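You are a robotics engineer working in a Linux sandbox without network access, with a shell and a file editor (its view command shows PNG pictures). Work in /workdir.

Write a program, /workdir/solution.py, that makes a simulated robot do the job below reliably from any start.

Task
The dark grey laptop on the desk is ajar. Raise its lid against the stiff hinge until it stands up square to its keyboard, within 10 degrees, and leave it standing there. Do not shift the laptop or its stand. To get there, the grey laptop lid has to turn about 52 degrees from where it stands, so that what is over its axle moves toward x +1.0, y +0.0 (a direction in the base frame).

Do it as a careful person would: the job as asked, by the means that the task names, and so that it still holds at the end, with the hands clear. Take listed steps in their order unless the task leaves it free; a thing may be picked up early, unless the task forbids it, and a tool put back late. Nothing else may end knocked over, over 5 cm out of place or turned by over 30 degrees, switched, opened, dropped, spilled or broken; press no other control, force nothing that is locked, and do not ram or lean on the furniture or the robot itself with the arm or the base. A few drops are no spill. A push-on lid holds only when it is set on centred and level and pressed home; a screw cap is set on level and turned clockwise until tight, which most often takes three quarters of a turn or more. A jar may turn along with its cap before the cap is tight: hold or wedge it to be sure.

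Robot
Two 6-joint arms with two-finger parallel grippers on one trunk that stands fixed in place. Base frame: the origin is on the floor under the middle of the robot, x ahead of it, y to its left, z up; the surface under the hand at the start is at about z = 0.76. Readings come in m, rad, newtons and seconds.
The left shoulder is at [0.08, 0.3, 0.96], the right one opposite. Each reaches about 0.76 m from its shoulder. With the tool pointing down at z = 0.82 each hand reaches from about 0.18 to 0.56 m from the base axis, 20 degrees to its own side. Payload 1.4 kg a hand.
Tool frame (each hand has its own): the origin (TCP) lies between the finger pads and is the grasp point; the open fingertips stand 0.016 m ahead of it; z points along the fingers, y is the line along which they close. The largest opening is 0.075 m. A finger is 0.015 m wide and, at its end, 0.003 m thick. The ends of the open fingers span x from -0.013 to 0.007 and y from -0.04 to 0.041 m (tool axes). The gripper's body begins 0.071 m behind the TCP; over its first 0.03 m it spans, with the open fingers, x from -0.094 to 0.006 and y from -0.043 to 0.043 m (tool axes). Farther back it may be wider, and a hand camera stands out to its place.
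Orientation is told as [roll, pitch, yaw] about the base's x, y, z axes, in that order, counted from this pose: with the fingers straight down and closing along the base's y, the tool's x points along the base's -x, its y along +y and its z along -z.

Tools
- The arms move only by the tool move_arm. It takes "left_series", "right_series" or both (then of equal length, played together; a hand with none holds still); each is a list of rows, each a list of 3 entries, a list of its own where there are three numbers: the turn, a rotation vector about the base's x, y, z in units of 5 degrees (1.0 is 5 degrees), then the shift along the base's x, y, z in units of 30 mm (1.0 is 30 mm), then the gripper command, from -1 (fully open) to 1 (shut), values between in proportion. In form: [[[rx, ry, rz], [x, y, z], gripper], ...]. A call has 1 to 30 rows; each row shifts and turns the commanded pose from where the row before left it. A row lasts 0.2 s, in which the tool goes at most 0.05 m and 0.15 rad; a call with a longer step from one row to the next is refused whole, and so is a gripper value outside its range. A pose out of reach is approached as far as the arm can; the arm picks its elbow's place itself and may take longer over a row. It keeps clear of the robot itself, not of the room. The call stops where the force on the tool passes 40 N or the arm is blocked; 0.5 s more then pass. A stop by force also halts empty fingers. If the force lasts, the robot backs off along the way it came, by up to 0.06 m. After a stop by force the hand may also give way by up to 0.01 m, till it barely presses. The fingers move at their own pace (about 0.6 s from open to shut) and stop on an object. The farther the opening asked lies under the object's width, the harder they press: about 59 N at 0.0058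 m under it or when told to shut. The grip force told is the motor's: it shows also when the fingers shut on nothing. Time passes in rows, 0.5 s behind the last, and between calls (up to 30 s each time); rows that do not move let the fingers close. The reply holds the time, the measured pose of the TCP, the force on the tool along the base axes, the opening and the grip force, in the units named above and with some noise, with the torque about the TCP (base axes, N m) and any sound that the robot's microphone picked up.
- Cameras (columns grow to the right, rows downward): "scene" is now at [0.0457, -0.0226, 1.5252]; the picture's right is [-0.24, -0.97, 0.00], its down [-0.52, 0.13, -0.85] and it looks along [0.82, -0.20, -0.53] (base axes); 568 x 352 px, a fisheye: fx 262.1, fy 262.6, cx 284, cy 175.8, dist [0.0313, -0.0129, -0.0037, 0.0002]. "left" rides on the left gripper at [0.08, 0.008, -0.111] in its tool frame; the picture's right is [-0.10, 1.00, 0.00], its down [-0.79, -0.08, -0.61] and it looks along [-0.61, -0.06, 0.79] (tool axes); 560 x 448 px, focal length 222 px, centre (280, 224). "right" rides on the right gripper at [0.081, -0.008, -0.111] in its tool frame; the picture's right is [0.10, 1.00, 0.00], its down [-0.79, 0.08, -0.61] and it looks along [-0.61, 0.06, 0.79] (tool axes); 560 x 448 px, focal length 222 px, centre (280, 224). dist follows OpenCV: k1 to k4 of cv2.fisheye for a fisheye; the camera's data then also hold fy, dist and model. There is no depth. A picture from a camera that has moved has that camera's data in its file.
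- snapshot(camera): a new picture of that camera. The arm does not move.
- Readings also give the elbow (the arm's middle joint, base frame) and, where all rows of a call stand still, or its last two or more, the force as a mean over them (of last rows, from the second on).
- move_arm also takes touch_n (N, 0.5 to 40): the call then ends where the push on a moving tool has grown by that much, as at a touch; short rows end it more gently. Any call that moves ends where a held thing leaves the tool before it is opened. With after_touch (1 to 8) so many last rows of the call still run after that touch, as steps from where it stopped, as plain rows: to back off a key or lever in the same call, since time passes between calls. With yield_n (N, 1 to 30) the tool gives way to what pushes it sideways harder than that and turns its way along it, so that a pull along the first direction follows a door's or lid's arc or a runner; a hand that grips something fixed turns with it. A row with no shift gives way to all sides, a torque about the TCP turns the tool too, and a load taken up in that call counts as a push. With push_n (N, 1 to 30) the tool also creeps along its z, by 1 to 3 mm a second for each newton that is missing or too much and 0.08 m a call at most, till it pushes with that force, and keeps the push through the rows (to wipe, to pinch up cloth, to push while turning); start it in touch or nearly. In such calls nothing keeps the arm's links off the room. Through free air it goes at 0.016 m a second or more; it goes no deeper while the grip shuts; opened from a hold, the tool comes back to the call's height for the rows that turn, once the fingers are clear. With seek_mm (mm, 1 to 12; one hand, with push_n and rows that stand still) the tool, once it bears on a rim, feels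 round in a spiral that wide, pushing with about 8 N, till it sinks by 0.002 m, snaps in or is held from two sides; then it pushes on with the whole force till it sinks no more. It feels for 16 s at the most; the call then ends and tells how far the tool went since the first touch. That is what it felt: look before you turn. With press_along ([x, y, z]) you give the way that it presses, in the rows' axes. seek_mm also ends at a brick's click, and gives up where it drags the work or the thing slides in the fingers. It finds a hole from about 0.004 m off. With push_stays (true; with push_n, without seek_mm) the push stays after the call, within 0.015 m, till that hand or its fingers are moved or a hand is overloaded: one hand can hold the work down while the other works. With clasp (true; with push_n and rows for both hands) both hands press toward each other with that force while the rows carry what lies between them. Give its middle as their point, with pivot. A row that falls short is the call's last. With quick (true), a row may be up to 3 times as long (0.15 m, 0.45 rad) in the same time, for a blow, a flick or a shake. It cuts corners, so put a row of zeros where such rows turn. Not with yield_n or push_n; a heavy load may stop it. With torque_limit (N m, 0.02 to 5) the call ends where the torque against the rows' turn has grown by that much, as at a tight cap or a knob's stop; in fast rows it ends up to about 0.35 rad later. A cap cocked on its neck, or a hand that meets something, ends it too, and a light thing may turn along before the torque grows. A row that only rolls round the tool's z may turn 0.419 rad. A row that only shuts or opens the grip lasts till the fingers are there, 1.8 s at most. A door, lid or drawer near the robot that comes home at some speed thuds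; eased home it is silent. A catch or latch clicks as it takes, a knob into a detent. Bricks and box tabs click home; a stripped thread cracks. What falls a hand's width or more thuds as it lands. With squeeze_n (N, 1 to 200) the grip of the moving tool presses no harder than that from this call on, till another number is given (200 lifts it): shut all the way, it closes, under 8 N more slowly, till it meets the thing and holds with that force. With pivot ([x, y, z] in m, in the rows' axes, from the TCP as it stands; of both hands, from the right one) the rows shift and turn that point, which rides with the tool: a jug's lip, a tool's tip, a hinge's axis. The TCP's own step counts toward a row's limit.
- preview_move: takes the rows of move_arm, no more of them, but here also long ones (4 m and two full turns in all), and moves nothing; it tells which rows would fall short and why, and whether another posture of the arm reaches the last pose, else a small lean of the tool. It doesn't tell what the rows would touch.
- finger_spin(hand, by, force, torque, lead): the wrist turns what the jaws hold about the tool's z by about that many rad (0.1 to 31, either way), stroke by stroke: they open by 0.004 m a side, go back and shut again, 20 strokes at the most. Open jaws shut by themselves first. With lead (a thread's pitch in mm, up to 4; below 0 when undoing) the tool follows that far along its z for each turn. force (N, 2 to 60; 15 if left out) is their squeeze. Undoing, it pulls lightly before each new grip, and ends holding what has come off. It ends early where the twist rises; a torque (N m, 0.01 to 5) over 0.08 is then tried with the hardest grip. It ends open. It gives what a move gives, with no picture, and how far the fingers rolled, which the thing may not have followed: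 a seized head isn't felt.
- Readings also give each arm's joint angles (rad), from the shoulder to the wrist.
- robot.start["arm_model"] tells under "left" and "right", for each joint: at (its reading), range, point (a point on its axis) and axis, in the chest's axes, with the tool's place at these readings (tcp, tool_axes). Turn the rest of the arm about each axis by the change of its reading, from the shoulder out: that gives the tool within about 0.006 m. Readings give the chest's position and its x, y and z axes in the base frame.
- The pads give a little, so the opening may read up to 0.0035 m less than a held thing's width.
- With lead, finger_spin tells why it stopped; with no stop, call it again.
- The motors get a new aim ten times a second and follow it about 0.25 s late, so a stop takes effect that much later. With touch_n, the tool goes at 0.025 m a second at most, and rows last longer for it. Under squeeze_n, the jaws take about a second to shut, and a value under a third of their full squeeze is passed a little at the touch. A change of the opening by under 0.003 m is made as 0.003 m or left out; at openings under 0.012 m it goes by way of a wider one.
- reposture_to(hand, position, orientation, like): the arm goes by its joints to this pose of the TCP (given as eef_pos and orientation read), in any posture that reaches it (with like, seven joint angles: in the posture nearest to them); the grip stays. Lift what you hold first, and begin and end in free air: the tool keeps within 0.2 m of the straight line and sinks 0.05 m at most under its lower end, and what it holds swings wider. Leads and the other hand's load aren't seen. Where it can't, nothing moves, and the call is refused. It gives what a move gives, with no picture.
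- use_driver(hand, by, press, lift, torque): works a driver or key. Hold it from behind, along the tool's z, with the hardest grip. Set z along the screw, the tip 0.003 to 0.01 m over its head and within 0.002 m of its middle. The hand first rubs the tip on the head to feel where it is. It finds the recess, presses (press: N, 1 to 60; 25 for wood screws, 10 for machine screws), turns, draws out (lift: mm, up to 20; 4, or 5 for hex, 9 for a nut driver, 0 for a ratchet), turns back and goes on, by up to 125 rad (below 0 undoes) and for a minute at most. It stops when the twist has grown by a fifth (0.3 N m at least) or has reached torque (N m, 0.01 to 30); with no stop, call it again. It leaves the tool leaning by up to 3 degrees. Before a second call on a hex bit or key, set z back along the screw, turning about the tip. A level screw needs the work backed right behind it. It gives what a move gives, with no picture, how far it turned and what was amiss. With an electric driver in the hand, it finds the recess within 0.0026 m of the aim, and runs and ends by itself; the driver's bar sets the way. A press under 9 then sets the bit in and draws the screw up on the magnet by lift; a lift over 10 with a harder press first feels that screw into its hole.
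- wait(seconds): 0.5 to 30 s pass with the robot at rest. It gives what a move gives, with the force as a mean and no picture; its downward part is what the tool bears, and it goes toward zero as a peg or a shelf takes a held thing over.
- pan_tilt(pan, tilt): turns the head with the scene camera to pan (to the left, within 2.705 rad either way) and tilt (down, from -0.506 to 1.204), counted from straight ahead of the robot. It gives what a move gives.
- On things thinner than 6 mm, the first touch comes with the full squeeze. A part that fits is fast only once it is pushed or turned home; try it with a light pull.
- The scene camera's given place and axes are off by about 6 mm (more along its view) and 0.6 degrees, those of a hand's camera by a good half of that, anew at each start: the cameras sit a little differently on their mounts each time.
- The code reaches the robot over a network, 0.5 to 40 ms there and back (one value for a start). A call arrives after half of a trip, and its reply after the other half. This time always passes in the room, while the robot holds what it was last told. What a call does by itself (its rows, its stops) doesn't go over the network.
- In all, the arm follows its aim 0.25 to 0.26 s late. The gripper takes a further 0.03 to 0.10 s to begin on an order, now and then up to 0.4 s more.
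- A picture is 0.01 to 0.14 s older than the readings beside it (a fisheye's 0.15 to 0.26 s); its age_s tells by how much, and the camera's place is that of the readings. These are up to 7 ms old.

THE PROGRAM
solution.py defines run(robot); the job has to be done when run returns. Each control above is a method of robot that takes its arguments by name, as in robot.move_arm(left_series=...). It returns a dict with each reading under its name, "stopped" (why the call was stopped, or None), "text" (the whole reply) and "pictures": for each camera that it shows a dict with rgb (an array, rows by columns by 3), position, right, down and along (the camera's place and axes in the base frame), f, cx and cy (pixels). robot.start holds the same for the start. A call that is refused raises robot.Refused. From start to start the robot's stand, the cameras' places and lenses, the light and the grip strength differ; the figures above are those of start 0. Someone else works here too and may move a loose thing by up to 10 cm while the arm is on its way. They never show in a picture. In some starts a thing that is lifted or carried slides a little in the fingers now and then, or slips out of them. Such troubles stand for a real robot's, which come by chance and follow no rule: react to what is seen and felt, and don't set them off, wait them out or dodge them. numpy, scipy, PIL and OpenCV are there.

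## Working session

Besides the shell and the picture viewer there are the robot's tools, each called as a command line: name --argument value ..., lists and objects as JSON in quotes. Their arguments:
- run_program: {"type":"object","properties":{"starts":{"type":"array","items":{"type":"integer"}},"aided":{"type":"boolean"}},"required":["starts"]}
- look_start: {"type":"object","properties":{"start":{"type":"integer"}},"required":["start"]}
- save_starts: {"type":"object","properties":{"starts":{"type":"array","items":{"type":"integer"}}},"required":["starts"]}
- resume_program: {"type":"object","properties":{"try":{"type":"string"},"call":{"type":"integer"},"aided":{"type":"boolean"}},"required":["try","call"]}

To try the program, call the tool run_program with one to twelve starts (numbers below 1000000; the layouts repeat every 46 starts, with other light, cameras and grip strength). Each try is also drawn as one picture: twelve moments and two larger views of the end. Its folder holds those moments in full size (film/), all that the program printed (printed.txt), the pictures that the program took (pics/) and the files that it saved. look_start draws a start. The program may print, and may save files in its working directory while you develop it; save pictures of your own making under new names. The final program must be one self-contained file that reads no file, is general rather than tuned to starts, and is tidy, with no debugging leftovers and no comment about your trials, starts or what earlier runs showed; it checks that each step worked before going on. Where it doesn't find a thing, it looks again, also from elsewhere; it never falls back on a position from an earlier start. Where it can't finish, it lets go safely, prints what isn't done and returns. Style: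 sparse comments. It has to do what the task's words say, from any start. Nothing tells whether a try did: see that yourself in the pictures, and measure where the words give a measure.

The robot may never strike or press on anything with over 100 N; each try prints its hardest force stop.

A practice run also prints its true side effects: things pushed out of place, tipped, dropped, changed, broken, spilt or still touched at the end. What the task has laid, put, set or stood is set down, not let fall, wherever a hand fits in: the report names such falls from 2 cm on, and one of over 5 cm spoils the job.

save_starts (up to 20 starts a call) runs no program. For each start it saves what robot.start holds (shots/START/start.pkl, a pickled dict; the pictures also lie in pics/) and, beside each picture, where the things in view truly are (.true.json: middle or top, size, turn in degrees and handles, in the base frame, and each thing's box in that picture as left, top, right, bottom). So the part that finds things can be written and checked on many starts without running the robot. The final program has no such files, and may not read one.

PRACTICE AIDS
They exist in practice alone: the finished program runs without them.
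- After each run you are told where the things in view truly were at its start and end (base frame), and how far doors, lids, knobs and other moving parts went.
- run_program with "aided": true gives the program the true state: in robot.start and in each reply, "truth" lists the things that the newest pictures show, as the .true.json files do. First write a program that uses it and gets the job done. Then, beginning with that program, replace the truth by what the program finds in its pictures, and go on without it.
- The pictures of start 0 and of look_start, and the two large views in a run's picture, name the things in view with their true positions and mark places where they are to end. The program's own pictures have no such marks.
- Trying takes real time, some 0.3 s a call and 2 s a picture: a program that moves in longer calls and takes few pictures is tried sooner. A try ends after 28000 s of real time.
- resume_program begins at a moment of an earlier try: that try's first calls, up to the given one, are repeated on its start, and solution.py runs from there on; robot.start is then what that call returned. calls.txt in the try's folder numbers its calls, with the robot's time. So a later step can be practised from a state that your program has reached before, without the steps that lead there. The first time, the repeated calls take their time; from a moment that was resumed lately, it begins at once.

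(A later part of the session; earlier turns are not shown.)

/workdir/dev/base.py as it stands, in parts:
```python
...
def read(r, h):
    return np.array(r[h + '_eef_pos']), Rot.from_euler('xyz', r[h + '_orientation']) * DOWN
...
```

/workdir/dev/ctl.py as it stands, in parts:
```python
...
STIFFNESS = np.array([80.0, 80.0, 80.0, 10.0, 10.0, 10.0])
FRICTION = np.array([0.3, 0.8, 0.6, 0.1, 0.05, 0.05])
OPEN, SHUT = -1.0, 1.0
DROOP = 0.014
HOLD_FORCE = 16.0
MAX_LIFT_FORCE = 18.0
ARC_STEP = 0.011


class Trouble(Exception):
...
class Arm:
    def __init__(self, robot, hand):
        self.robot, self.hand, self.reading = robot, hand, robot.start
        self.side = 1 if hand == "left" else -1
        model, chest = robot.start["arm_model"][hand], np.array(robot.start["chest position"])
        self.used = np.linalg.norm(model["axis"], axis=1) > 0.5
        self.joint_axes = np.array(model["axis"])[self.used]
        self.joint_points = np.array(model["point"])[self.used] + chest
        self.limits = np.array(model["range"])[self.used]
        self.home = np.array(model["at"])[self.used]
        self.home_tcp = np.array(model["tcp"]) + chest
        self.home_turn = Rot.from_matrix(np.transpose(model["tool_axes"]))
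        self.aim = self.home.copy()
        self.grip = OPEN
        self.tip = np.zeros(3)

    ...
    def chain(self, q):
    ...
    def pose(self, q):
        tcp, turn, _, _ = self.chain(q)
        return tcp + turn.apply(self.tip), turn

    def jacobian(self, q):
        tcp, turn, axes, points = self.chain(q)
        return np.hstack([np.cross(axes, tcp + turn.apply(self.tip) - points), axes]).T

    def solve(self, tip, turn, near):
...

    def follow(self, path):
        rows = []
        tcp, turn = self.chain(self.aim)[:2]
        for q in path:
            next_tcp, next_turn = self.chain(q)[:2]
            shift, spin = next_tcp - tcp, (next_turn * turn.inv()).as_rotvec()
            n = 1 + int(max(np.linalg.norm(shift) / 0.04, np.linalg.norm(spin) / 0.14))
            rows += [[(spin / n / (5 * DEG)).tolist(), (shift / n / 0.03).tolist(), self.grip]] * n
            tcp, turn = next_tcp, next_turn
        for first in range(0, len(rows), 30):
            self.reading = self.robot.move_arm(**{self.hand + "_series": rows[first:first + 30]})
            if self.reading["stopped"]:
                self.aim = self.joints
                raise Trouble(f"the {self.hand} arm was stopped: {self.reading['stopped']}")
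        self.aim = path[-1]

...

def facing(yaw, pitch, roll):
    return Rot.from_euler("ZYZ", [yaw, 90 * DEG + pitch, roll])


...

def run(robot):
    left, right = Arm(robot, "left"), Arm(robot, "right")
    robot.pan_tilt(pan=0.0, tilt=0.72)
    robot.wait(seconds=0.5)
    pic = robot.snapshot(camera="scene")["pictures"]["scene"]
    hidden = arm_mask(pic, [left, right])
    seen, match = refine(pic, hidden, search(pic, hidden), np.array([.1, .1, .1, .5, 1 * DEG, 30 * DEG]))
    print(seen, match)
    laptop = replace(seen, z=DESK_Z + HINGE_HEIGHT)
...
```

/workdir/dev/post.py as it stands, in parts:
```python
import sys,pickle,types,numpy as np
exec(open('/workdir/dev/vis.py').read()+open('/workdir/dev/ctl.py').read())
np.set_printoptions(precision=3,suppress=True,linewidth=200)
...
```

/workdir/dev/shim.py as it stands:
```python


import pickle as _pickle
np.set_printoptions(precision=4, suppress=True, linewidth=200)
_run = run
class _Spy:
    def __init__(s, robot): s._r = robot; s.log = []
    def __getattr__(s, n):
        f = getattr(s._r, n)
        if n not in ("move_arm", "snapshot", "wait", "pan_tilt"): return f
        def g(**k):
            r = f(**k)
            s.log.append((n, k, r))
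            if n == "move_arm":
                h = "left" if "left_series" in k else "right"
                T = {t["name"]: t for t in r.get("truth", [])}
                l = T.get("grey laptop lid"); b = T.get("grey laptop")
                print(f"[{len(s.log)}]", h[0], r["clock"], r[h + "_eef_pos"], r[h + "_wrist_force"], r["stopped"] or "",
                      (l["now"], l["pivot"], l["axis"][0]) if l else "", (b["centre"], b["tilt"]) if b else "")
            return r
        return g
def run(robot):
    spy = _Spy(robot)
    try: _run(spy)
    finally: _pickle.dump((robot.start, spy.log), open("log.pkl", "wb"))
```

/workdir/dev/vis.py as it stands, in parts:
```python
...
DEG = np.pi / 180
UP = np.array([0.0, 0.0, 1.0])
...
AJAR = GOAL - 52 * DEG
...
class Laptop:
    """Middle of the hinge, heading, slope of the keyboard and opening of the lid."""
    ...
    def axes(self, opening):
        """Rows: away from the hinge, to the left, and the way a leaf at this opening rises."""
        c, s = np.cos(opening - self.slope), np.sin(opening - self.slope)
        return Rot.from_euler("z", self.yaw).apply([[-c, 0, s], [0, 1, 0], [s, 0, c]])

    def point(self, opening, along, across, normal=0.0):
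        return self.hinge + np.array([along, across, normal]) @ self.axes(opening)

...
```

```bash
cd /workdir; cp dev/ctl.py dev/ctl_old.py; sed -i "s#dev/ctl.py#dev/ctl_old.py#" dev/post.py
python3 - <<'EOF'
src=open('/workdir/dev/ctl.py').read()
head=src[:src.index("    def follow(self, path):")]
mask=src[src.index("def facing("):src.index("def run(robot):")]
head=head.replace("""DROOP = 0.014
HOLD_FORCE = 16.0
MAX_LIFT_FORCE = 18.0
ARC_STEP = 0.011
""","""UNSEEN_FLEX = 0.05
""").replace("""        self.aim = self.home.copy()
""","""        self.goal = self.aim = self.home
        self.force = np.zeros(3)
""")
body='''    def where(self):
        """The fingertip's place, allowing for the flex that the joint readings miss."""
        return self.pose(self.joints - UNSEEN_FLEX * (self.aim - self.joints))[0]

    def effort(self, way):
        """The push along way, judged by the bend of the wrist, which has the least friction."""
        return STIFFNESS[3] * (self.aim - self.joints)[3] / (way @ self.jacobian(self.joints)[:3, 3])

    def follow(self, path):
        """Pass through (tip, turn, force) waypoints, aiming beyond each by what the joints will yield."""
        rows = []
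        goal, aim, force = self.goal, self.aim, self.force
        for tip, turn, next_force in path:
            next_goal = self.solve(tip, turn, goal)
            lever = self.jacobian(next_goal)[:3].T
            motion = next_goal - goal + UNSEEN_FLEX * lever @ (next_force - force) / STIFFNESS
            drag = FRICTION * np.tanh(4 * motion / (np.abs(motion).max() + 1e-4))
            next_aim = next_goal + ((1 + UNSEEN_FLEX) * lever @ next_force + drag) / STIFFNESS
            (a, turn_a), (b, turn_b) = self.chain(aim)[:2], self.chain(next_aim)[:2]
            spin = (turn_b * turn_a.inv()).as_rotvec()
            n = 1 + int(max(np.linalg.norm(b - a) / 0.045, np.linalg.norm(spin) / 0.14))
            rows += [[(spin / n / (5 * DEG)).tolist(), ((b - a) / n / 0.03).tolist(), self.grip]] * n
            goal, aim, force = next_goal, next_aim, next_force
        for first in range(0, len(rows), 30):
            self.reading = self.robot.move_arm(**{self.hand + "_series": rows[first:first + 30]})
            if self.reading["stopped"]:
                self.goal, self.aim, self.force = self.joints, self.joints, np.zeros(3)
                raise Trouble(f"the {self.hand} arm was stopped: {self.reading['stopped']}")
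        self.goal, self.aim, self.force = goal, aim, force

    def move(self, tip=None, turn=None, force=np.zeros(3), pace=0.02):
        at, facing = self.pose(self.goal)
        shift = (self.where() if tip is None else tip) - at
        spin = np.zeros(3) if turn is None else (turn * facing.inv()).as_rotvec()
        n = 1 + int(max(np.linalg.norm(shift) / pace, np.linalg.norm(spin) / 0.12,
                        np.linalg.norm(force - self.force) / 2.0))
        self.follow([(at + s * shift, Rot.from_rotvec(s * spin) * facing, self.force + s * (force - self.force))
                     for s in np.arange(1, n + 1) / n])


'''
open('/workdir/dev/arm.py','w').write(head+body+mask)
EOF
cat > dev/exp3.py <<'EOF'
DROOP=0.014
HOLD=16.0
BETA=20*DEG
RADIUS=0.180
def run(robot):
    left, right = Arm(robot, "left"), Arm(robot, "right")
    robot.pan_tilt(pan=0.0, tilt=0.72)
    robot.wait(seconds=0.5)
    r = robot.snapshot(camera="scene")
    T=[t for t in r["truth"] if t["name"]=="grey laptop lid"][0]
    laptop=Laptop(*T["pivot"],-1.8*DEG,23*DEG,38*DEG)
    lifter, holder = (left, right) if laptop.y > 0 else (right, left)
    roll = holder.side * 90 * DEG
    holder.tip, holder.grip = np.array([0, 0, 0.016]), SHUT
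    lifter.tip = np.array([0, lifter.side * 0.0375, 0.016])
    hold_turn = facing(laptop.yaw - holder.side * 40 * DEG, 26 * DEG, roll)
    hold_at = laptop.point(0.0, 0.155, holder.side * 0.085) + DROOP * UP
    lift_turn = lambda opening: facing(laptop.yaw - lifter.side * 15 * DEG, -(3 * DEG + 0.15 * (opening - AJAR)), roll)
    lift_at = laptop.point(laptop.opening, RADIUS, lifter.side * 0.005) + DROOP * UP
    back = -hold_turn.apply([0, 0, 1])
    for arm in (holder, lifter):
        arm.move(arm.where() + 0.08 * UP)
    holder.move(hold_at + 0.13 * back + 0.03 * UP, hold_turn)
    lifter.move(lift_at + [-0.11, lifter.side * 0.04, -0.01], lift_turn(laptop.opening))
    robot.snapshot(camera=holder.hand); robot.snapshot(camera=lifter.hand)
    holder.move(hold_at + 0.07 * back * [1, 1, 0] + 0.015*UP)
    holder.move(hold_at + 0.012*UP, pace=0.012)
    print("hover", holder.where()-hold_at)
    holder.move(hold_at, force=-3*UP, pace=0.003)
    print("touch", holder.where()-hold_at)
    holder.move(force=-HOLD*UP)
    print("press", holder.where()-hold_at, holder.effort(-UP), holder.aim-holder.joints)
    lifter.move(lift_at + [-0.05, 0, -0.02])
    lifter.move(lift_at - 0.02*UP, pace=0.012)
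    print("hover", lifter.where()-lift_at)
    def way(a):
        along,_,normal=laptop.axes(a)
        return normal+np.tan(min(BETA,a-laptop.slope))*along
    lifter.move(lift_at, force=3*way(laptop.opening), pace=0.004)
    tip=lifter.where()
    print("touch", tip-lift_at)
    robot.snapshot(camera=lifter.hand)
    hinge = tip - RADIUS * laptop.axes(laptop.opening)[0]
    def polar():
        a, b, c = laptop.axes(0.0) @ (lifter.where() - hinge)
        return np.hypot(a, c), np.arctan2(c, a)
    for push in np.arange(4,17,0.8):
        lifter.move(tip, force=push*way(laptop.opening))
        r,angle=polar()
        print(f"  push {push:.1f} r {r:.4f} angle {angle/DEG:.1f} effort {lifter.effort(way(angle)):.1f}")
        if angle>laptop.opening+2*DEG: break
    N0=lifter.effort(way(angle))
    print("N0",N0)
    need=lambda a: N0*(0.8+0.2*np.cos(a-laptop.slope))
    for goal in np.array([48,56,64,72,80,88])*DEG:
        lifter.follow([(hinge+RADIUS*laptop.axes(a)[0], lift_turn(a), need(a)*way(a)) for a in np.linspace(angle,goal,7)[1:]])
        angle=goal
        r,a=polar()
        print(f"  goal {goal/DEG:.0f} r {r:.4f} angle {a/DEG:.1f} effort {lifter.effort(way(angle)):.1f} hold", holder.where()-hold_at)
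        if abs(r-RADIUS)>0.015: break
    robot.snapshot(camera=lifter.hand); robot.snapshot(camera="scene")
    lifter.move()
    lifter.move(lifter.where() - 0.03 * laptop.axes(angle)[2], pace=0.01)
    lifter.move(np.array([0.5, lifter.side * 0.28, 1.0]))
    holder.move()
    holder.move(hold_at + 0.02 * UP)
    holder.move(hold_at + 0.13 * back + 0.03 * UP)
    holder.move(np.array([0.5, holder.side * 0.24, 1.0]))
    robot.snapshot(camera="scene")
EOF
cat dev/vis.py dev/arm.py dev/exp3.py dev/shim.py > solution.py; python3 -c "import solution"
```

```text
(no output)
```

run_program --starts '[1]' --aided true

```text
start 1: the program ran to its end; ended at 60 s after 44 calls; force stops 0; side effects: none; picture: runs/011_start1/film.png
truly, at the start (base frame, m): grey laptop lid middle [0.718, -0.056, 0.898], turned to 38.0 degrees (shut 0.0, open 100.0); mouse pad middle [0.578, -0.378, 0.762], turned -98.0 degrees; computer mouse middle [0.615, -0.417, 0.781], turned -100.0 degrees; fineliner pen middle [0.666, 0.314, 0.844], turned 179.0 degrees; fineliner pen middle [0.671, 0.298, 0.841], turned -145.0 degrees; fineliner pen middle [0.671, 0.332, 0.847], turned 143.0 degrees; fineliner pen middle [0.685, 0.286, 0.85], turned -109.0 degrees; pen cup middle [0.695, 0.314, 0.807], turned -90.0 degrees; fineliner pen middle [0.719, 0.331, 0.844], turned 35.0 degrees; fineliner pen middle [0.725, 0.314, 0.847], turned -1.0 degrees; headset middle [0.731, 0.53, 0.781], turned -80.0 degrees; grey laptop power key middle [0.792, -0.211, 0.86], slid to -0.0 (shut 0.0, open 0.002); notepad middle [0.782, 0.19, 0.763], turned -96.0 degrees; grey laptop middle [0.738, -0.057, 0.827], turned -92.0 degrees; laptop stand middle [0.728, -0.056, 0.809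], turned -92.0 degrees; round speaker middle [0.805, 0.385, 0.78], turned -90.0 degrees
truly, at the end (base frame, m): grey laptop lid middle [0.78, -0.058, 0.962], turned to 92.9 degrees (shut 0.0, open 100.0); fineliner pen middle [0.666, 0.314, 0.844], turned 179.0 degrees; fineliner pen middle [0.671, 0.298, 0.841], turned -145.0 degrees; fineliner pen middle [0.685, 0.286, 0.85], turned -109.0 degrees; fineliner pen middle [0.671, 0.332, 0.847], turned 143.0 degrees; fineliner pen middle [0.725, 0.314, 0.847], turned -1.0 degrees; fineliner pen middle [0.719, 0.331, 0.844], turned 35.0 degrees; mouse pad middle [0.578, -0.378, 0.762], turned -98.0 degrees; pen cup middle [0.695, 0.314, 0.807], turned -90.0 degrees; computer mouse middle [0.615, -0.417, 0.781], turned -100.0 degrees; grey laptop power key middle [0.791, -0.211, 0.859], slid to -0.0 (shut 0.0, open 0.002); network plug middle [0.82, -0.187, 0.883], turned -92.0 degrees; notepad middle [0.782, 0.19, 0.763], turned -96.0 degrees; grey laptop middle [0.738, -0.057, 0.827], turned -92.0 degrees; round speaker middle [0.805, 0.385, 0.78], turned -90.0 degrees; laptop stand middle [0.728, -0.056, 0.809], turned -92.0 degrees
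truly, parts that move: grey laptop lid turns from 0 (shut) to 100 (open) degrees: 38 at the start, 37.8 to 93 on the way, 92.9 at the end; grey laptop power key slides from 0 (shut) to 2 (open) mm: -0 at the start, -0 to -0 on the way, -0 at the end
0.0628, 0.9772] [2.4, 0.3, -13.7]  (38.2, [0.81, -0.059, 0.87], 0.04) ([0.738, -0.057, 0.827], 23)
  push 10.4 r 0.1806 angle 38.1 effort 10.0
[27] r 33.3 [0.6203, -0.0627, 0.9807] [1.2, 0.0, -14.4]  (39.5, [0.81, -0.059, 0.87], 0.04) ([0.738, -0.057, 0.827], 23)
  push 11.2 r 0.1812 angle 39.5 effort 10.4
[28] r 34.0 [0.6209, -0.0635, 0.9881] [-4.7, -2.0, -9.8]  (42.3, [0.81, -0.059, 0.87], 0.04) ([0.738, -0.057, 0.827], 23)
  push 12.0 r 0.1822 angle 41.8 effort 10.5
N0 10.505798851249297
[29] r 35.8 [0.6295, -0.0657, 1.009] [-3.6, -0.2, -12.4]  (50.3, [0.81, -0.059, 0.87], 0.04) ([0.738, -0.057, 0.827], 23)
  goal 48 r 0.1814 angle 49.5 effort 8.5 hold [-0.0036 -0.0018 -0.0026]
[30] r 37.6 [0.642, -0.0673, 1.0302] [-7.8, -1.5, -11.5]  (59.1, [0.81, -0.059, 0.87], 0.04) ([0.738, -0.057, 0.827], 23)
  goal 56 r 0.1815 angle 57.5 effort 8.6 hold [-0.0036 -0.0018 -0.0026]
[31] r 39.4 [0.6547, -0.0665, 1.0528] [-12.6, -1.7, -8.5]  (68.2, [0.81, -0.059, 0.87], 0.04) ([0.738, -0.057, 0.827], 23)
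  goal 64 r 0.1853 angle 65.8 effort 8.5 hold [-0.0036 -0.0018 -0.0026]
[32] r 41.1 [0.6723, -0.0679, 1.0705] [-11.5, -1.0, -6.3]  (76.8, [0.81, -0.059, 0.87], 0.04) ([0.738, -0.057, 0.827], 23)
  goal 72 r 0.1864 angle 73.8 effort 9.0 hold [-0.0036 -0.0018 -0.0026]
[33] r 42.9 [0.6915, -0.0691, 1.083] [-13.3, -1.6, -5.8]  (84.9, [0.81, -0.059, 0.87], 0.04) ([0.738, -0.057, 0.827], 23)
  goal 80 r 0.1858 angle 81.3 effort 8.7 hold [-0.0036 -0.0018 -0.0026]
[34] r 44.7 [0.7133, -0.0701, 1.0926] [-14.7, -1.6, -5.3]  (93.0, [0.81, -0.059, 0.87], 0.04) ([0.738, -0.057, 0.827], 23)
  goal 88 r 0.1852 angle 88.9 effort 8.5 hold [-0.0036 -0.0018 -0.0026]
[37] r 46.3 [0.7139, -0.068, 1.0832] [-3.9, -1.7, -1.6]  (93.0, [0.81, -0.059, 0.87], 0.04) ([0.738, -0.057, 0.827], 23)
[38] r 47.7 [0.6884, -0.0666, 1.0626] [6.5, 2.1, -1.0]  (93.0, [0.81, -0.059, 0.87], 0.04) ([0.738, -0.057, 0.827], 23)
[39] r 51.6 [0.4788, -0.2836, 1.034] [4.4, -1.5, -3.7]  (92.9, [0.81, -0.059, 0.87], 0.04) ([0.738, -0.057, 0.827], 23)
[40] l 53.9 [0.6585, 0.0397, 0.8331] [-6.1, 2.4, 1.5]  (92.9, [0.81, -0.059, 0.87], 0.04) ([0.738, -0.057, 0.827], 23)
[41] l 54.9 [0.6597, 0.0401, 0.8415] [0.4, -0.4, -3.6]  (92.9, [0.81, -0.059, 0.87], 0.04) ([0.738, -0.057, 0.827], 23)
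[42] l 56.9 [0.5745, 0.1187, 0.9171] [5.0, -2.0, -2.0]  (92.9, [0.81, -0.059, 0.87], 0.04) ([0.738, -0.057, 0.827], 23)
[43] l 59.5 [0.4908, 0.249, 1.0116] [4.0, 0.1, 0.3]  (92.9, [0.81, -0.059, 0.87], 0.04) ([0.738, -0.057, 0.827], 23)
```

run_program --starts '[0,2,3,4,5,6,7,8,9,10]' --aided true

```text
start 0: the program ran to its end; ended at 59 s after 44 calls; force stops 0; side effects: none; picture: runs/012_start0/film.png
truly, at the start (base frame, m): grey laptop lid middle [0.718, 0.044, 0.898], turned to 38.0 degrees (shut 0.0, open 100.0); mouse pad middle [0.578, -0.278, 0.762], turned -98.0 degrees; computer mouse middle [0.615, -0.317, 0.781], turned -100.0 degrees; fineliner pen middle [0.666, 0.414, 0.844], turned 179.0 degrees; fineliner pen middle [0.685, 0.386, 0.85], turned -109.0 degrees; fineliner pen middle [0.671, 0.432, 0.847], turned 143.0 degrees; fineliner pen middle [0.686, 0.443, 0.85], turned 107.0 degrees; pen cup middle [0.695, 0.414, 0.807], turned -90.0 degrees; fineliner pen middle [0.719, 0.396, 0.85], turned -37.0 degrees; fineliner pen middle [0.704, 0.441, 0.841], turned 71.0 degrees; fineliner pen middle [0.725, 0.414, 0.847], turned -1.0 degrees; fineliner pen middle [0.719, 0.431, 0.844], turned 35.0 degrees; notepad middle [0.782, 0.29, 0.763], turned -96.0 degrees; grey laptop middle [0.738, 0.043, 0.827], turned -92.0 degrees; laptop stand middle [0.728, 0.044, 0.809], turned -92.0 degrees; grey laptop power key middle [0.792, -0.111, 0.86], slid to -0.0 (shut 0.0, open 0.002)
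truly, at the end (base frame, m): grey laptop lid middle [0.784, 0.042, 0.958], turned to 87.8 degrees (shut 0.0, open 100.0); mouse pad middle [0.578, -0.278, 0.762], turned -98.0 degrees; computer mouse middle [0.615, -0.317, 0.781], turned -100.0 degrees; fineliner pen middle [0.685, 0.386, 0.85], turned -109.0 degrees; fineliner pen middle [0.671, 0.398, 0.841], turned -145.0 degrees; fineliner pen middle [0.666, 0.414, 0.844], turned 179.0 degrees; fineliner pen middle [0.703, 0.387, 0.841], turned -73.0 degrees; fineliner pen middle [0.686, 0.443, 0.85], turned 107.0 degrees; fineliner pen middle [0.719, 0.396, 0.85], turned -37.0 degrees; fineliner pen middle [0.725, 0.414, 0.847], turned -1.0 degrees; fineliner pen middle [0.719, 0.431, 0.844], turned 35.0 degrees; pen cup middle [0.695, 0.414, 0.807], turned -90.0 degrees; grey laptop power key middle [0.804, -0.111, 0.859], slid to -0.0 (shut 0.0, open 0.002); notepad middle [0.782, 0.29, 0.763], turned -96.0 degrees; grey laptop middle [0.751, 0.043, 0.827], turned -92.0 degrees; laptop stand middle [0.74, 0.043, 0.809], turned -92.0 degrees
truly, parts that move: grey laptop lid turns from 0 (shut) to 100 (open) degrees: 38 at the start, 37.8 to 87.9 on the way, 87.8 at the end; grey laptop power key slides from 0 (shut) to 2 (open) mm: -0 at the start, -0 to -0 on the way, -0 at the end
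effort 10.6
[26] l 31.8 [0.6205, 0.0548, 0.9693] [0.7, 0.1, -11.6]  (38.1, [0.81, 0.041, 0.87], 0.03) ([0.738, 0.044, 0.827], 23)
  push 10.4 r 0.1805 angle 38.1 effort 11.5
[27] l 32.6 [0.6209, 0.0561, 0.971] [-2.7, 0.5, -8.5]  (38.6, [0.81, 0.041, 0.87], 0.03) ([0.738, 0.044, 0.827], 23)
  push 11.2 r 0.1803 angle 38.5 effort 12.0
[28] l 33.3 [0.6208, 0.0562, 0.9759] [4.6, -2.3, -14.2]  (40.1, [0.81, 0.041, 0.87], 0.03) ([0.738, 0.044, 0.827], 23)
  push 12.0 r 0.1813 angle 40.1 effort 12.1
N0 12.129171548062555
[29] l 35.0 [0.6304, 0.058, 1.0024] [-2.9, 1.7, -13.5]  (50.0, [0.811, 0.041, 0.87], 0.03) ([0.738, 0.044, 0.827], 23)
  goal 48 r 0.1802 angle 49.7 effort 10.4 hold [-0.02   -0.     -0.0302]
[30] l 36.9 [0.6421, 0.0591, 1.0262] [0.0, -0.5, -15.5]  (58.9, [0.812, 0.041, 0.87], 0.04) ([0.739, 0.043, 0.827], 23)
  goal 56 r 0.1822 angle 58.2 effort 10.3 hold [-0.02   -0.     -0.0302]
[31] l 38.6 [0.656, 0.0579, 1.048] [-11.9, 2.3, -9.2]  (66.5, [0.817, 0.04, 0.87], 0.04) ([0.745, 0.043, 0.827], 23)
  goal 64 r 0.1853 angle 66.4 effort 10.4 hold [-0.02   -0.     -0.0302]
[32] l 40.4 [0.6716, 0.0577, 1.0623] [-15.0, 2.8, -7.9]  (73.3, [0.817, 0.04, 0.87], 0.04) ([0.745, 0.043, 0.827], 23)
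  goal 72 r 0.1858 angle 73.4 effort 10.4 hold [-0.02   -0.     -0.0302]
[33] l 42.1 [0.6921, 0.0591, 1.0783] [-13.7, 1.3, -7.1]  (80.3, [0.824, 0.041, 0.87], 0.04) ([0.751, 0.044, 0.827], 23)
  goal 80 r 0.1876 angle 81.7 effort 10.2 hold [-0.02   -0.     -0.0302]
[34] l 43.8 [0.713, 0.059, 1.0891] [-18.8, 3.8, -6.6]  (87.9, [0.824, 0.041, 0.87], 0.04) ([0.751, 0.044, 0.827], 23)
  goal 88 r 0.1882 angle 89.4 effort 9.9 hold [-0.02   -0.     -0.0302]
[37] l 45.6 [0.7132, 0.0563, 1.0802] [5.0, -1.5, -2.3]  (87.9, [0.824, 0.041, 0.87], 0.04) ([0.751, 0.044, 0.827], 23)
[38] l 46.9 [0.688, 0.0576, 1.0604] [6.2, -2.6, -0.4]  (87.9, [0.824, 0.041, 0.87], 0.04) ([0.751, 0.044, 0.827], 23)
[39] l 50.8 [0.4773, 0.2856, 1.0337] [4.1, 0.0, -2.3]  (87.8, [0.824, 0.041, 0.87], 0.04) ([0.751, 0.044, 0.827], 23)
[40] r 53.1 [0.6321, -0.0495, 0.7989] [1.1, 0.7, -0.3]  (87.8, [0.823, 0.041, 0.87], 0.04) ([0.751, 0.043, 0.827], 23)
[41] r 54.3 [0.6506, -0.0478, 0.8451] [-0.7, 0.2, -2.3]  (87.8, [0.823, 0.041, 0.87], 0.04) ([0.751, 0.043, 0.827], 23)
[42] r 56.2 [0.564, -0.1226, 0.9158] [3.7, 2.8, -0.9]  (87.8, [0.823, 0.041, 0.87], 0.04) ([0.751, 0.043, 0.827], 23)
[43] r 58.6 [0.4892, -0.2489, 1.0068] [1.3, 0.7, 1.0]  (87.8, [0.823, 0.041, 0.87], 0.04) ([0.751, 0.043, 0.827], 23)

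start 2: the program ran to its end; ended at 58 s after 46 calls; force stops 0; side effects: none; picture: runs/012_start2/film.png
truly, at the start (base frame, m): grey laptop lid middle [0.718, -0.006, 0.898], turned to 38.0 degrees (shut 0.0, open 100.0); mouse pad middle [0.578, -0.328, 0.762], turned -98.0 degrees; computer mouse middle [0.615, -0.367, 0.781], turned -100.0 degrees; fineliner pen middle [0.666, 0.364, 0.844], turned 179.0 degrees; fineliner pen middle [0.671, 0.348, 0.841], turned -145.0 degrees; fineliner pen middle [0.671, 0.382, 0.847], turned 143.0 degrees; fineliner pen middle [0.685, 0.336, 0.85], turned -109.0 degrees; fineliner pen middle [0.686, 0.393, 0.85], turned 107.0 degrees; fineliner pen middle [0.703, 0.337, 0.841], turned -73.0 degrees; pen cup middle [0.695, 0.364, 0.807], turned -90.0 degrees; fineliner pen middle [0.704, 0.391, 0.841], turned 71.0 degrees; fineliner pen middle [0.719, 0.346, 0.85], turned -37.0 degrees; fineliner pen middle [0.719, 0.381, 0.844], turned 35.0 degrees; fineliner pen middle [0.725, 0.364, 0.847], turned -1.0 degrees; notepad middle [0.782, 0.24, 0.763], turned -96.0 degrees; headset middle [0.731, 0.58, 0.781], turned -80.0 degrees
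truly, at the end (base frame, m): grey laptop lid middle [0.746, -0.007, 0.928], turned to 58.3 degrees (shut 0.0, open 100.0); mouse pad middle [0.578, -0.328, 0.762], turned -98.0 degrees; fineliner pen middle [0.671, 0.348, 0.841], turned -145.0 degrees; fineliner pen middle [0.685, 0.336, 0.85], turned -109.0 degrees; fineliner pen middle [0.666, 0.364, 0.844], turned 179.0 degrees; computer mouse middle [0.615, -0.367, 0.781], turned -100.0 degrees; fineliner pen middle [0.671, 0.382, 0.847], turned 143.0 degrees; fineliner pen middle [0.703, 0.337, 0.841], turned -73.0 degrees; fineliner pen middle [0.725, 0.364, 0.847], turned -1.0 degrees; fineliner pen middle [0.719, 0.381, 0.844], turned 35.0 degrees; pen cup middle [0.695, 0.364, 0.807], turned -90.0 degrees; grey laptop power key middle [0.805, -0.161, 0.859], slid to -0.0 (shut 0.0, open 0.002); notepad middle [0.782, 0.24, 0.763], turned -96.0 degrees; network plug middle [0.834, -0.137, 0.883], turned -91.0 degrees; grey laptop middle [0.751, -0.007, 0.827], turned -91.0 degrees; network cable middle [0.84, -0.359, 0.771]
truly, parts that move: grey laptop lid turns from 0 (shut) to 100 (open) degrees: 38 at the start, 37.8 to 58.6 on the way, 58.3 at the end; grey laptop power key slides from 0 (shut) to 2 (open) mm: -0 at the start, -0 to -0 on the way, -0 at the end
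7], 0.04) ([0.738, -0.007, 0.827], 23)
  push 11.2 r 0.1802 angle 38.0 effort 11.9
[28] r 33.8 [0.6193, -0.0118, 0.9643] [-2.6, -1.9, -11.0]  (38.1, [0.81, -0.009, 0.87], 0.04) ([0.738, -0.007, 0.827], 23)
  push 12.0 r 0.1803 angle 38.0 effort 12.6
[29] r 34.5 [0.6191, -0.0117, 0.9654] [2.9, 1.2, -13.9]  (38.1, [0.81, -0.009, 0.87], 0.04) ([0.738, -0.007, 0.827], 23)
  push 12.8 r 0.1804 angle 38.4 effort 13.4
[30] r 35.3 [0.6194, -0.0121, 0.9652] [-2.6, -2.0, -12.1]  (38.2, [0.81, -0.009, 0.87], 0.04) ([0.738, -0.007, 0.827], 23)
  push 13.6 r 0.1801 angle 37.9 effort 14.2
[31] r 36.0 [0.6192, -0.0118, 0.9665] [2.8, 1.1, -16.6]  (38.2, [0.81, -0.009, 0.87], 0.04) ([0.738, -0.007, 0.827], 23)
  push 14.4 r 0.1803 angle 38.1 effort 15.1
[32] r 36.7 [0.6195, -0.0124, 0.9664] [-1.4, -1.5, -15.4]  (38.3, [0.81, -0.009, 0.87], 0.04) ([0.738, -0.007, 0.827], 23)
  push 15.2 r 0.1798 angle 38.0 effort 15.9
[33] r 37.4 [0.6195, -0.0123, 0.9669] [1.2, 0.1, -17.3]  (38.4, [0.81, -0.009, 0.87], 0.04) ([0.738, -0.007, 0.827], 23)
  push 16.0 r 0.1798 angle 38.0 effort 16.7
[34] r 38.1 [0.6202, -0.013, 0.9689] [1.9, 1.0, -20.0]  (38.9, [0.81, -0.009, 0.87], 0.04) ([0.738, -0.007, 0.827], 23)
  push 16.8 r 0.1799 angle 38.6 effort 17.5
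N0 17.515042087058244
[35] r 39.9 [0.6299, -0.0167, 1.0067] [-1.3, 0.5, -16.7]  (51.6, [0.81, -0.009, 0.87], 0.04) ([0.738, -0.007, 0.827], 23)
  goal 48 r 0.1831 angle 51.0 effort 16.6 hold [-0.0143 -0.0045 -0.0181]
[36] r 41.6 [0.6053, -0.0431, 1.2058] [-1.5, 0.3, 0.6]  (58.6, [0.823, -0.009, 0.87], 0.03) ([0.751, -0.007, 0.827], 23)
  goal 56 r 0.3538 angle 84.3 effort 8.3 hold [-0.0143 -0.0045 -0.0181]
[39] r 44.5 [0.6368, -0.0251, 1.1927] [-3.0, -0.5, -3.0]  (58.5, [0.823, -0.009, 0.87], 0.03) ([0.751, -0.007, 0.827], 23)
[40] r 46.2 [0.6332, -0.0184, 1.1413] [-4.8, -2.5, 0.7]  (58.5, [0.823, -0.009, 0.87], 0.03) ([0.751, -0.007, 0.827], 23)
[41] r 50.0 [0.4994, -0.2749, 1.0109] [3.3, 0.6, 1.3]  (58.4, [0.823, -0.009, 0.87], 0.03) ([0.751, -0.007, 0.827], 23)
[42] l 52.4 [0.6445, 0.0843, 0.8104] [2.4, 0.0, -1.4]  (58.3, [0.823, -0.009, 0.87], 0.03) ([0.751, -0.007, 0.827], 23)
[43] l 53.5 [0.659, 0.0909, 0.8452] [0.0, -0.5, -2.3]  (58.3, [0.823, -0.009, 0.87], 0.03) ([0.751, -0.007, 0.827], 23)
[44] l 55.5 [0.5733, 0.1689, 0.9141] [6.3, -2.5, -2.2]  (58.3, [0.823, -0.009, 0.87], 0.03) ([0.751, -0.007, 0.827], 23)
[45] l 57.7 [0.4901, 0.2508, 1.0081] [3.0, -0.9, -0.3]  (58.3, [0.823, -0.009, 0.87], 0.03) ([0.751, -0.007, 0.827], 23)

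start 3: the program crashed; ended at 40 s after 35 calls; force stops 0; side effects: grey laptop lid is still touched; picture: runs/012_start3/film.png
truly, at the start (base frame, m): grey laptop lid middle [0.718, 0.044, 0.898], turned to 38.0 degrees (shut 0.0, open 100.0); mouse pad middle [0.578, -0.278, 0.762], turned -98.0 degrees; computer mouse middle [0.615, -0.317, 0.781], turned -100.0 degrees; fineliner pen middle [0.671, 0.398, 0.841], turned -145.0 degrees; fineliner pen middle [0.666, 0.414, 0.844], turned 179.0 degrees; fineliner pen middle [0.685, 0.386, 0.85], turned -109.0 degrees; fineliner pen middle [0.671, 0.432, 0.847], turned 143.0 degrees; fineliner pen middle [0.686, 0.443, 0.85], turned 107.0 degrees; fineliner pen middle [0.719, 0.396, 0.85], turned -37.0 degrees; fineliner pen middle [0.704, 0.441, 0.841], turned 71.0 degrees; fineliner pen middle [0.725, 0.414, 0.847], turned -1.0 degrees; fineliner pen middle [0.719, 0.431, 0.844], turned 35.0 degrees; notepad middle [0.782, 0.29, 0.763], turned -96.0 degrees; grey laptop middle [0.738, 0.043, 0.827], turned -92.0 degrees; laptop stand middle [0.728, 0.044, 0.809], turned -92.0 degrees; laptop charging plug middle [0.831, 0.188, 0.882], turned -92.0 degrees
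truly, at the end (base frame, m): grey laptop lid middle [0.734, 0.047, 0.904], turned to 42.4 degrees (shut 0.0, open 100.0); laptop stand middle [0.741, 0.046, 0.809], turned -89.0 degrees; grey laptop middle [0.751, 0.047, 0.827], turned -89.0 degrees; grey laptop power key middle [0.813, -0.104, 0.859], slid to -0.0 (shut 0.0, open 0.002); mouse pad middle [0.578, -0.278, 0.762], turned -98.0 degrees; notepad middle [0.782, 0.29, 0.763], turned -96.0 degrees; network cable middle [0.841, -0.308, 0.771]; fineliner pen middle [0.685, 0.386, 0.85], turned -109.0 degrees; fineliner pen middle [0.703, 0.387, 0.841], turned -73.0 degrees; fineliner pen middle [0.671, 0.398, 0.841], turned -145.0 degrees; fineliner pen middle [0.719, 0.396, 0.85], turned -37.0 degrees; fineliner pen middle [0.666, 0.414, 0.844], turned 179.0 degrees; fineliner pen middle [0.725, 0.414, 0.847], turned -1.0 degrees; fineliner pen middle [0.671, 0.432, 0.847], turned 143.0 degrees; pen cup middle [0.695, 0.414, 0.807], turned -90.0 degrees; fineliner pen middle [0.719, 0.431, 0.844], turned 35.0 degrees
truly, parts that move: grey laptop lid turns from 0 (shut) to 100 (open) degrees: 38 at the start, 37.8 to 42.4 on the way, 42.4 at the end; grey laptop power key slides from 0 (shut) to 2 (open) mm: -0 at the start, -0 to -0 on the way, -0 at the end
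803 angle 38.5 effort 10.2
[27] l 32.5 [0.6197, 0.0548, 0.9758] [-3.7, 0.9, -9.7]  (38.0, [0.811, 0.041, 0.87], 0.03) ([0.738, 0.044, 0.827], 23)
  push 11.2 r 0.1802 angle 38.5 effort 11.1
[28] l 33.3 [0.6201, 0.0554, 0.9768] [5.4, -1.2, -17.6]  (38.0, [0.811, 0.041, 0.87], 0.03) ([0.738, 0.044, 0.827], 23)
  push 12.0 r 0.1800 angle 38.6 effort 11.9
[29] l 34.0 [0.6199, 0.0551, 0.9774] [4.4, -1.8, -16.2]  (38.0, [0.811, 0.041, 0.87], 0.03) ([0.738, 0.044, 0.827], 23)
  push 12.8 r 0.1804 angle 38.7 effort 12.7
[30] l 34.7 [0.6199, 0.055, 0.9776] [2.3, -1.7, -16.6]  (38.0, [0.811, 0.041, 0.87], 0.03) ([0.738, 0.044, 0.827], 23)
  push 13.6 r 0.1803 angle 38.5 effort 13.5
[31] l 35.4 [0.6199, 0.0548, 0.9777] [-0.6, 0.1, -12.9]  (38.1, [0.811, 0.041, 0.87], 0.03) ([0.738, 0.044, 0.827], 23)
  push 14.4 r 0.1801 angle 38.3 effort 14.4
[32] l 36.1 [0.62, 0.0544, 0.9787] [2.9, -0.6, -19.5]  (38.1, [0.811, 0.041, 0.87], 0.03) ([0.738, 0.044, 0.827], 23)
  push 15.2 r 0.1802 angle 38.2 effort 15.5
[33] l 36.9 [0.6203, 0.0554, 0.979] [1.0, -1.2, -18.3]  (38.1, [0.811, 0.041, 0.87], 0.03) ([0.738, 0.044, 0.827], 23)
  push 16.0 r 0.1801 angle 38.3 effort 16.5
[34] l 37.6 [0.6206, 0.0557, 0.9796] [2.3, -0.9, -19.4]  (38.2, [0.811, 0.041, 0.87], 0.03) ([0.738, 0.044, 0.827], 23)
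  push 16.8 r 0.1799 angle 38.4 effort 17.5
N0 17.50149656701562
[35] l 39.8 [0.6307, 0.0537, 0.9761] [-4.9, 1.6, 0.3] stopped in row 6 (left hand): the arm was blocked (hand on something outside); the commanded pose is now the measured one (42.4, [0.824, 0.049, 0.87], -0.02) ([0.751, 0.047, 0.827], 23)
Traceback (most recent call last):
  File "solution.py", line 370, in run
    try: _run(spy)
         ~~~~^^^^^
  File "solution.py", line 333, in run
    lifter.follow([(hinge+RADIUS*laptop.axes(a)[0], lift_turn(a), need(a)*way(a)) for a in np.linspace(angle,goal,7)[1:]])
    ~~~~~~~~~~~~~^^^^^^^^^^^^^^^^^^^^^^^^^^^^^^^^^^^^^^^^^^^^^^^^^^^^^^^^^^^^^^^^^^^^^^^^^^^^^^^^^^^^^^^^^^^^^^^^^^^^^^^^^
  File "solution.py", line 248, in follow
    raise Trouble(f"the {self.hand} arm was stopped: {self.reading['stopped']}")
<run_path>.Trouble: the left arm was stopped: stopped in row 6 (left hand): the arm was blocked (hand on something outside); the commanded pose is now the measured one

start 4: the program crashed; ended at 37 s after 29 calls; force stops 1, the hardest at 69 N; side effects: desk is still touched; picture: runs/012_start4/film.png
truly, at the start (base frame, m): grey laptop lid middle [0.718, -0.056, 0.898], turned to 38.0 degrees (shut 0.0, open 100.0); mouse pad middle [0.578, -0.378, 0.762], turned -98.0 degrees; fineliner pen middle [0.666, 0.314, 0.844], turned 179.0 degrees; fineliner pen middle [0.671, 0.298, 0.841], turned -145.0 degrees; fineliner pen middle [0.671, 0.332, 0.847], turned 143.0 degrees; fineliner pen middle [0.685, 0.286, 0.85], turned -109.0 degrees; fineliner pen middle [0.703, 0.287, 0.841], turned -73.0 degrees; pen cup middle [0.695, 0.314, 0.807], turned -90.0 degrees; fineliner pen middle [0.704, 0.341, 0.841], turned 71.0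 degrees; fineliner pen middle [0.719, 0.296, 0.85], turned -37.0 degrees; fineliner pen middle [0.719, 0.331, 0.844], turned 35.0 degrees; fineliner pen middle [0.725, 0.314, 0.847], turned -1.0 degrees; headset middle [0.731, 0.53, 0.781], turned -80.0 degrees; grey laptop power key middle [0.792, -0.211, 0.86], slid to -0.0 (shut 0.0, open 0.002); notepad middle [0.782, 0.19, 0.763], turned -96.0 degrees; grey laptop middle [0.738, -0.057, 0.827], turned -92.0 degrees
truly, at the end (base frame, m): grey laptop lid middle [0.754, -0.06, 0.933], turned to 62.1 degrees (shut 0.0, open 100.0); laptop stand middle [0.745, -0.059, 0.809], turned -94.0 degrees; grey laptop middle [0.755, -0.06, 0.827], turned -94.0 degrees; notepad middle [0.782, 0.19, 0.763], turned -96.0 degrees; network plug middle [0.834, -0.192, 0.883], turned -94.0 degrees; fineliner pen middle [0.685, 0.286, 0.85], turned -109.0 degrees; fineliner pen middle [0.671, 0.298, 0.841], turned -145.0 degrees; pen cup middle [0.695, 0.314, 0.807], turned -90.0 degrees; fineliner pen middle [0.666, 0.314, 0.844], turned 179.0 degrees; fineliner pen middle [0.725, 0.314, 0.847], turned -1.0 degrees; fineliner pen middle [0.671, 0.332, 0.847], turned 143.0 degrees; fineliner pen middle [0.719, 0.331, 0.844], turned 35.0 degrees; fineliner pen middle [0.704, 0.341, 0.841], turned 71.0 degrees; round speaker middle [0.805, 0.385, 0.78], turned -90.0 degrees; mouse pad middle [0.578, -0.378, 0.762], turned -98.0 degrees; computer mouse middle [0.615, -0.417, 0.781], turned -100.0 degrees
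truly, parts that move: grey laptop lid turns from 0 (shut) to 100 (open) degrees: 38 at the start, 37.8 to 62.1 on the way, 62.1 at the end; grey laptop power key slides from 0 (shut) to 2 (open) mm: -0 at the start, -0 to -0 on the way, -0 at the end
.827], 23)
  push 6.4 r 0.1802 angle 38.1 effort 7.1
[22] r 29.3 [0.6205, -0.0615, 0.9669] [0.4, 0.6, -4.9]  (37.9, [0.81, -0.059, 0.87], 0.04) ([0.738, -0.057, 0.827], 23)
  push 7.2 r 0.1801 angle 37.7 effort 7.8
[23] r 30.0 [0.6211, -0.0622, 0.9674] [1.2, 0.4, -6.5]  (38.0, [0.81, -0.059, 0.87], 0.04) ([0.738, -0.057, 0.827], 23)
  push 8.0 r 0.1802 angle 38.0 effort 8.7
[24] r 30.7 [0.6208, -0.0622, 0.9684] [1.4, 0.0, -8.4]  (38.1, [0.81, -0.059, 0.87], 0.04) ([0.738, -0.057, 0.827], 23)
  push 8.8 r 0.1801 angle 38.0 effort 9.4
[25] r 31.4 [0.6204, -0.0621, 0.9731] [5.0, 1.8, -13.6]  (39.5, [0.81, -0.059, 0.87], 0.04) ([0.738, -0.057, 0.827], 23)
  push 9.6 r 0.1812 angle 39.4 effort 9.6
[26] r 32.2 [0.6204, -0.0631, 0.978] [1.6, 0.4, -12.4]  (41.2, [0.81, -0.059, 0.87], 0.04) ([0.738, -0.057, 0.827], 23)
  push 10.4 r 0.1818 angle 41.3 effort 9.7
N0 9.664280167683962
[27] r 33.9 [0.6293, -0.0651, 1.0006] [-3.7, -0.7, -15.7]  (49.3, [0.811, -0.059, 0.87], 0.04) ([0.738, -0.057, 0.827], 23)
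  goal 48 r 0.1813 angle 48.9 effort 7.9 hold [-0.016  -0.0054 -0.0239]
[28] r 35.7 [0.6418, -0.0657, 1.0262] [-0.5, 0.1, -11.3]  (58.6, [0.815, -0.059, 0.87], 0.03) ([0.743, -0.057, 0.827], 23)
  goal 56 r 0.1834 angle 58.5 effort 7.3 hold [-0.016  -0.0054 -0.0239]
[29] r 37.1 [0.6497, -0.0638, 1.0313] [0.4, 0.2, -0.1] stopped in row 5 (left hand): the force on the tool passed its limit at 69 N (the readings are from after the stop); the commanded pose is now the measured one (62.1, [0.827, -0.064, 0.87], 0.06) ([0.755, -0.06, 0.827], 23)
Traceback (most recent call last):
  File "solution.py", line 370, in run
    try: _run(spy)
         ~~~~^^^^^
  File "solution.py", line 333, in run
    lifter.follow([(hinge+RADIUS*laptop.axes(a)[0], lift_turn(a), need(a)*way(a)) for a in np.linspace(angle,goal,7)[1:]])
    ~~~~~~~~~~~~~^^^^^^^^^^^^^^^^^^^^^^^^^^^^^^^^^^^^^^^^^^^^^^^^^^^^^^^^^^^^^^^^^^^^^^^^^^^^^^^^^^^^^^^^^^^^^^^^^^^^^^^^^
  File "solution.py", line 248, in follow
    raise Trouble(f"the {self.hand} arm was stopped: {self.reading['stopped']}")
<run_path>.Trouble: the right arm was stopped: stopped in row 5 (left hand): the force on the tool passed its limit at 69 N (the readings are from after the stop); the commanded pose is now the measured one

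start 5: the program ran to its end; ended at 57 s after 43 calls; force stops 0; side effects: none; picture: runs/012_start5/film.png
truly, at the start (base frame, m): grey laptop lid middle [0.718, -0.006, 0.898], turned to 38.0 degrees (shut 0.0, open 100.0); mouse pad middle [0.578, -0.328, 0.762], turned -98.0 degrees; computer mouse middle [0.615, -0.367, 0.781], turned -100.0 degrees; fineliner pen middle [0.666, 0.364, 0.844], turned 179.0 degrees; fineliner pen middle [0.671, 0.348, 0.841], turned -145.0 degrees; fineliner pen middle [0.671, 0.382, 0.847], turned 143.0 degrees; fineliner pen middle [0.685, 0.336, 0.85], turned -109.0 degrees; fineliner pen middle [0.686, 0.393, 0.85], turned 107.0 degrees; fineliner pen middle [0.703, 0.337, 0.841], turned -73.0 degrees; pen cup middle [0.695, 0.364, 0.807], turned -90.0 degrees; fineliner pen middle [0.719, 0.346, 0.85], turned -37.0 degrees; fineliner pen middle [0.719, 0.381, 0.844], turned 35.0 degrees; fineliner pen middle [0.725, 0.364, 0.847], turned -1.0 degrees; notepad middle [0.782, 0.24, 0.763], turned -96.0 degrees; headset middle [0.731, 0.58, 0.781], turned -80.0 degrees; round speaker middle [0.805, 0.435, 0.78], turned -90.0 degrees
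truly, at the end (base frame, m): grey laptop lid middle [0.772, -0.01, 0.95], turned to 77.5 degrees (shut 0.0, open 100.0); fineliner pen middle [0.685, 0.336, 0.85], turned -109.0 degrees; fineliner pen middle [0.666, 0.364, 0.844], turned 179.0 degrees; fineliner pen middle [0.671, 0.382, 0.847], turned 143.0 degrees; mouse pad middle [0.578, -0.328, 0.762], turned -98.0 degrees; fineliner pen middle [0.703, 0.337, 0.841], turned -73.0 degrees; computer mouse middle [0.615, -0.367, 0.781], turned -100.0 degrees; fineliner pen middle [0.725, 0.364, 0.847], turned -1.0 degrees; fineliner pen middle [0.719, 0.381, 0.844], turned 35.0 degrees; pen cup middle [0.695, 0.364, 0.807], turned -90.0 degrees; grey laptop power key middle [0.806, -0.164, 0.859], slid to -0.0 (shut 0.0, open 0.002); notepad middle [0.782, 0.24, 0.763], turned -96.0 degrees; network plug middle [0.835, -0.14, 0.883], turned -92.0 degrees; grey laptop middle [0.753, -0.01, 0.827], turned -92.0 degrees; laptop stand middle [0.743, -0.009, 0.809], turned -92.0 degrees; round speaker middle [0.805, 0.435, 0.78], turned -90.0 degrees
truly, parts that move: grey laptop lid turns from 0 (shut) to 100 (open) degrees: 38 at the start, 37.8 to 77.7 on the way, 77.5 at the end; grey laptop power key slides from 0 (shut) to 2 (open) mm: -0 at the start, -0 to -0 on the way, -0 at the end
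t 9.4
[25] r 31.3 [0.619, -0.0111, 0.9646] [-1.3, -0.4, -11.2]  (38.1, [0.81, -0.009, 0.87], 0.04) ([0.738, -0.007, 0.827], 23)
  push 9.6 r 0.1808 angle 38.2 effort 10.3
[26] r 32.0 [0.6193, -0.0121, 0.9653] [-1.3, -1.2, -8.0]  (38.2, [0.81, -0.009, 0.87], 0.04) ([0.738, -0.007, 0.827], 23)
  push 10.4 r 0.1803 angle 38.3 effort 11.0
[27] r 32.7 [0.619, -0.012, 0.9683] [2.1, 1.6, -13.2]  (38.9, [0.81, -0.009, 0.87], 0.04) ([0.738, -0.007, 0.827], 23)
  push 11.2 r 0.1808 angle 38.8 effort 11.5
[28] r 33.4 [0.6194, -0.0127, 0.9734] [-0.6, 0.0, -13.6]  (40.6, [0.81, -0.009, 0.87], 0.04) ([0.738, -0.007, 0.827], 23)
  push 12.0 r 0.1816 angle 40.4 effort 11.6
N0 11.603987481701031
[29] r 35.2 [0.6287, -0.0146, 0.9962] [-4.4, -1.8, -12.3]  (48.7, [0.811, -0.009, 0.87], 0.04) ([0.738, -0.007, 0.827], 23)
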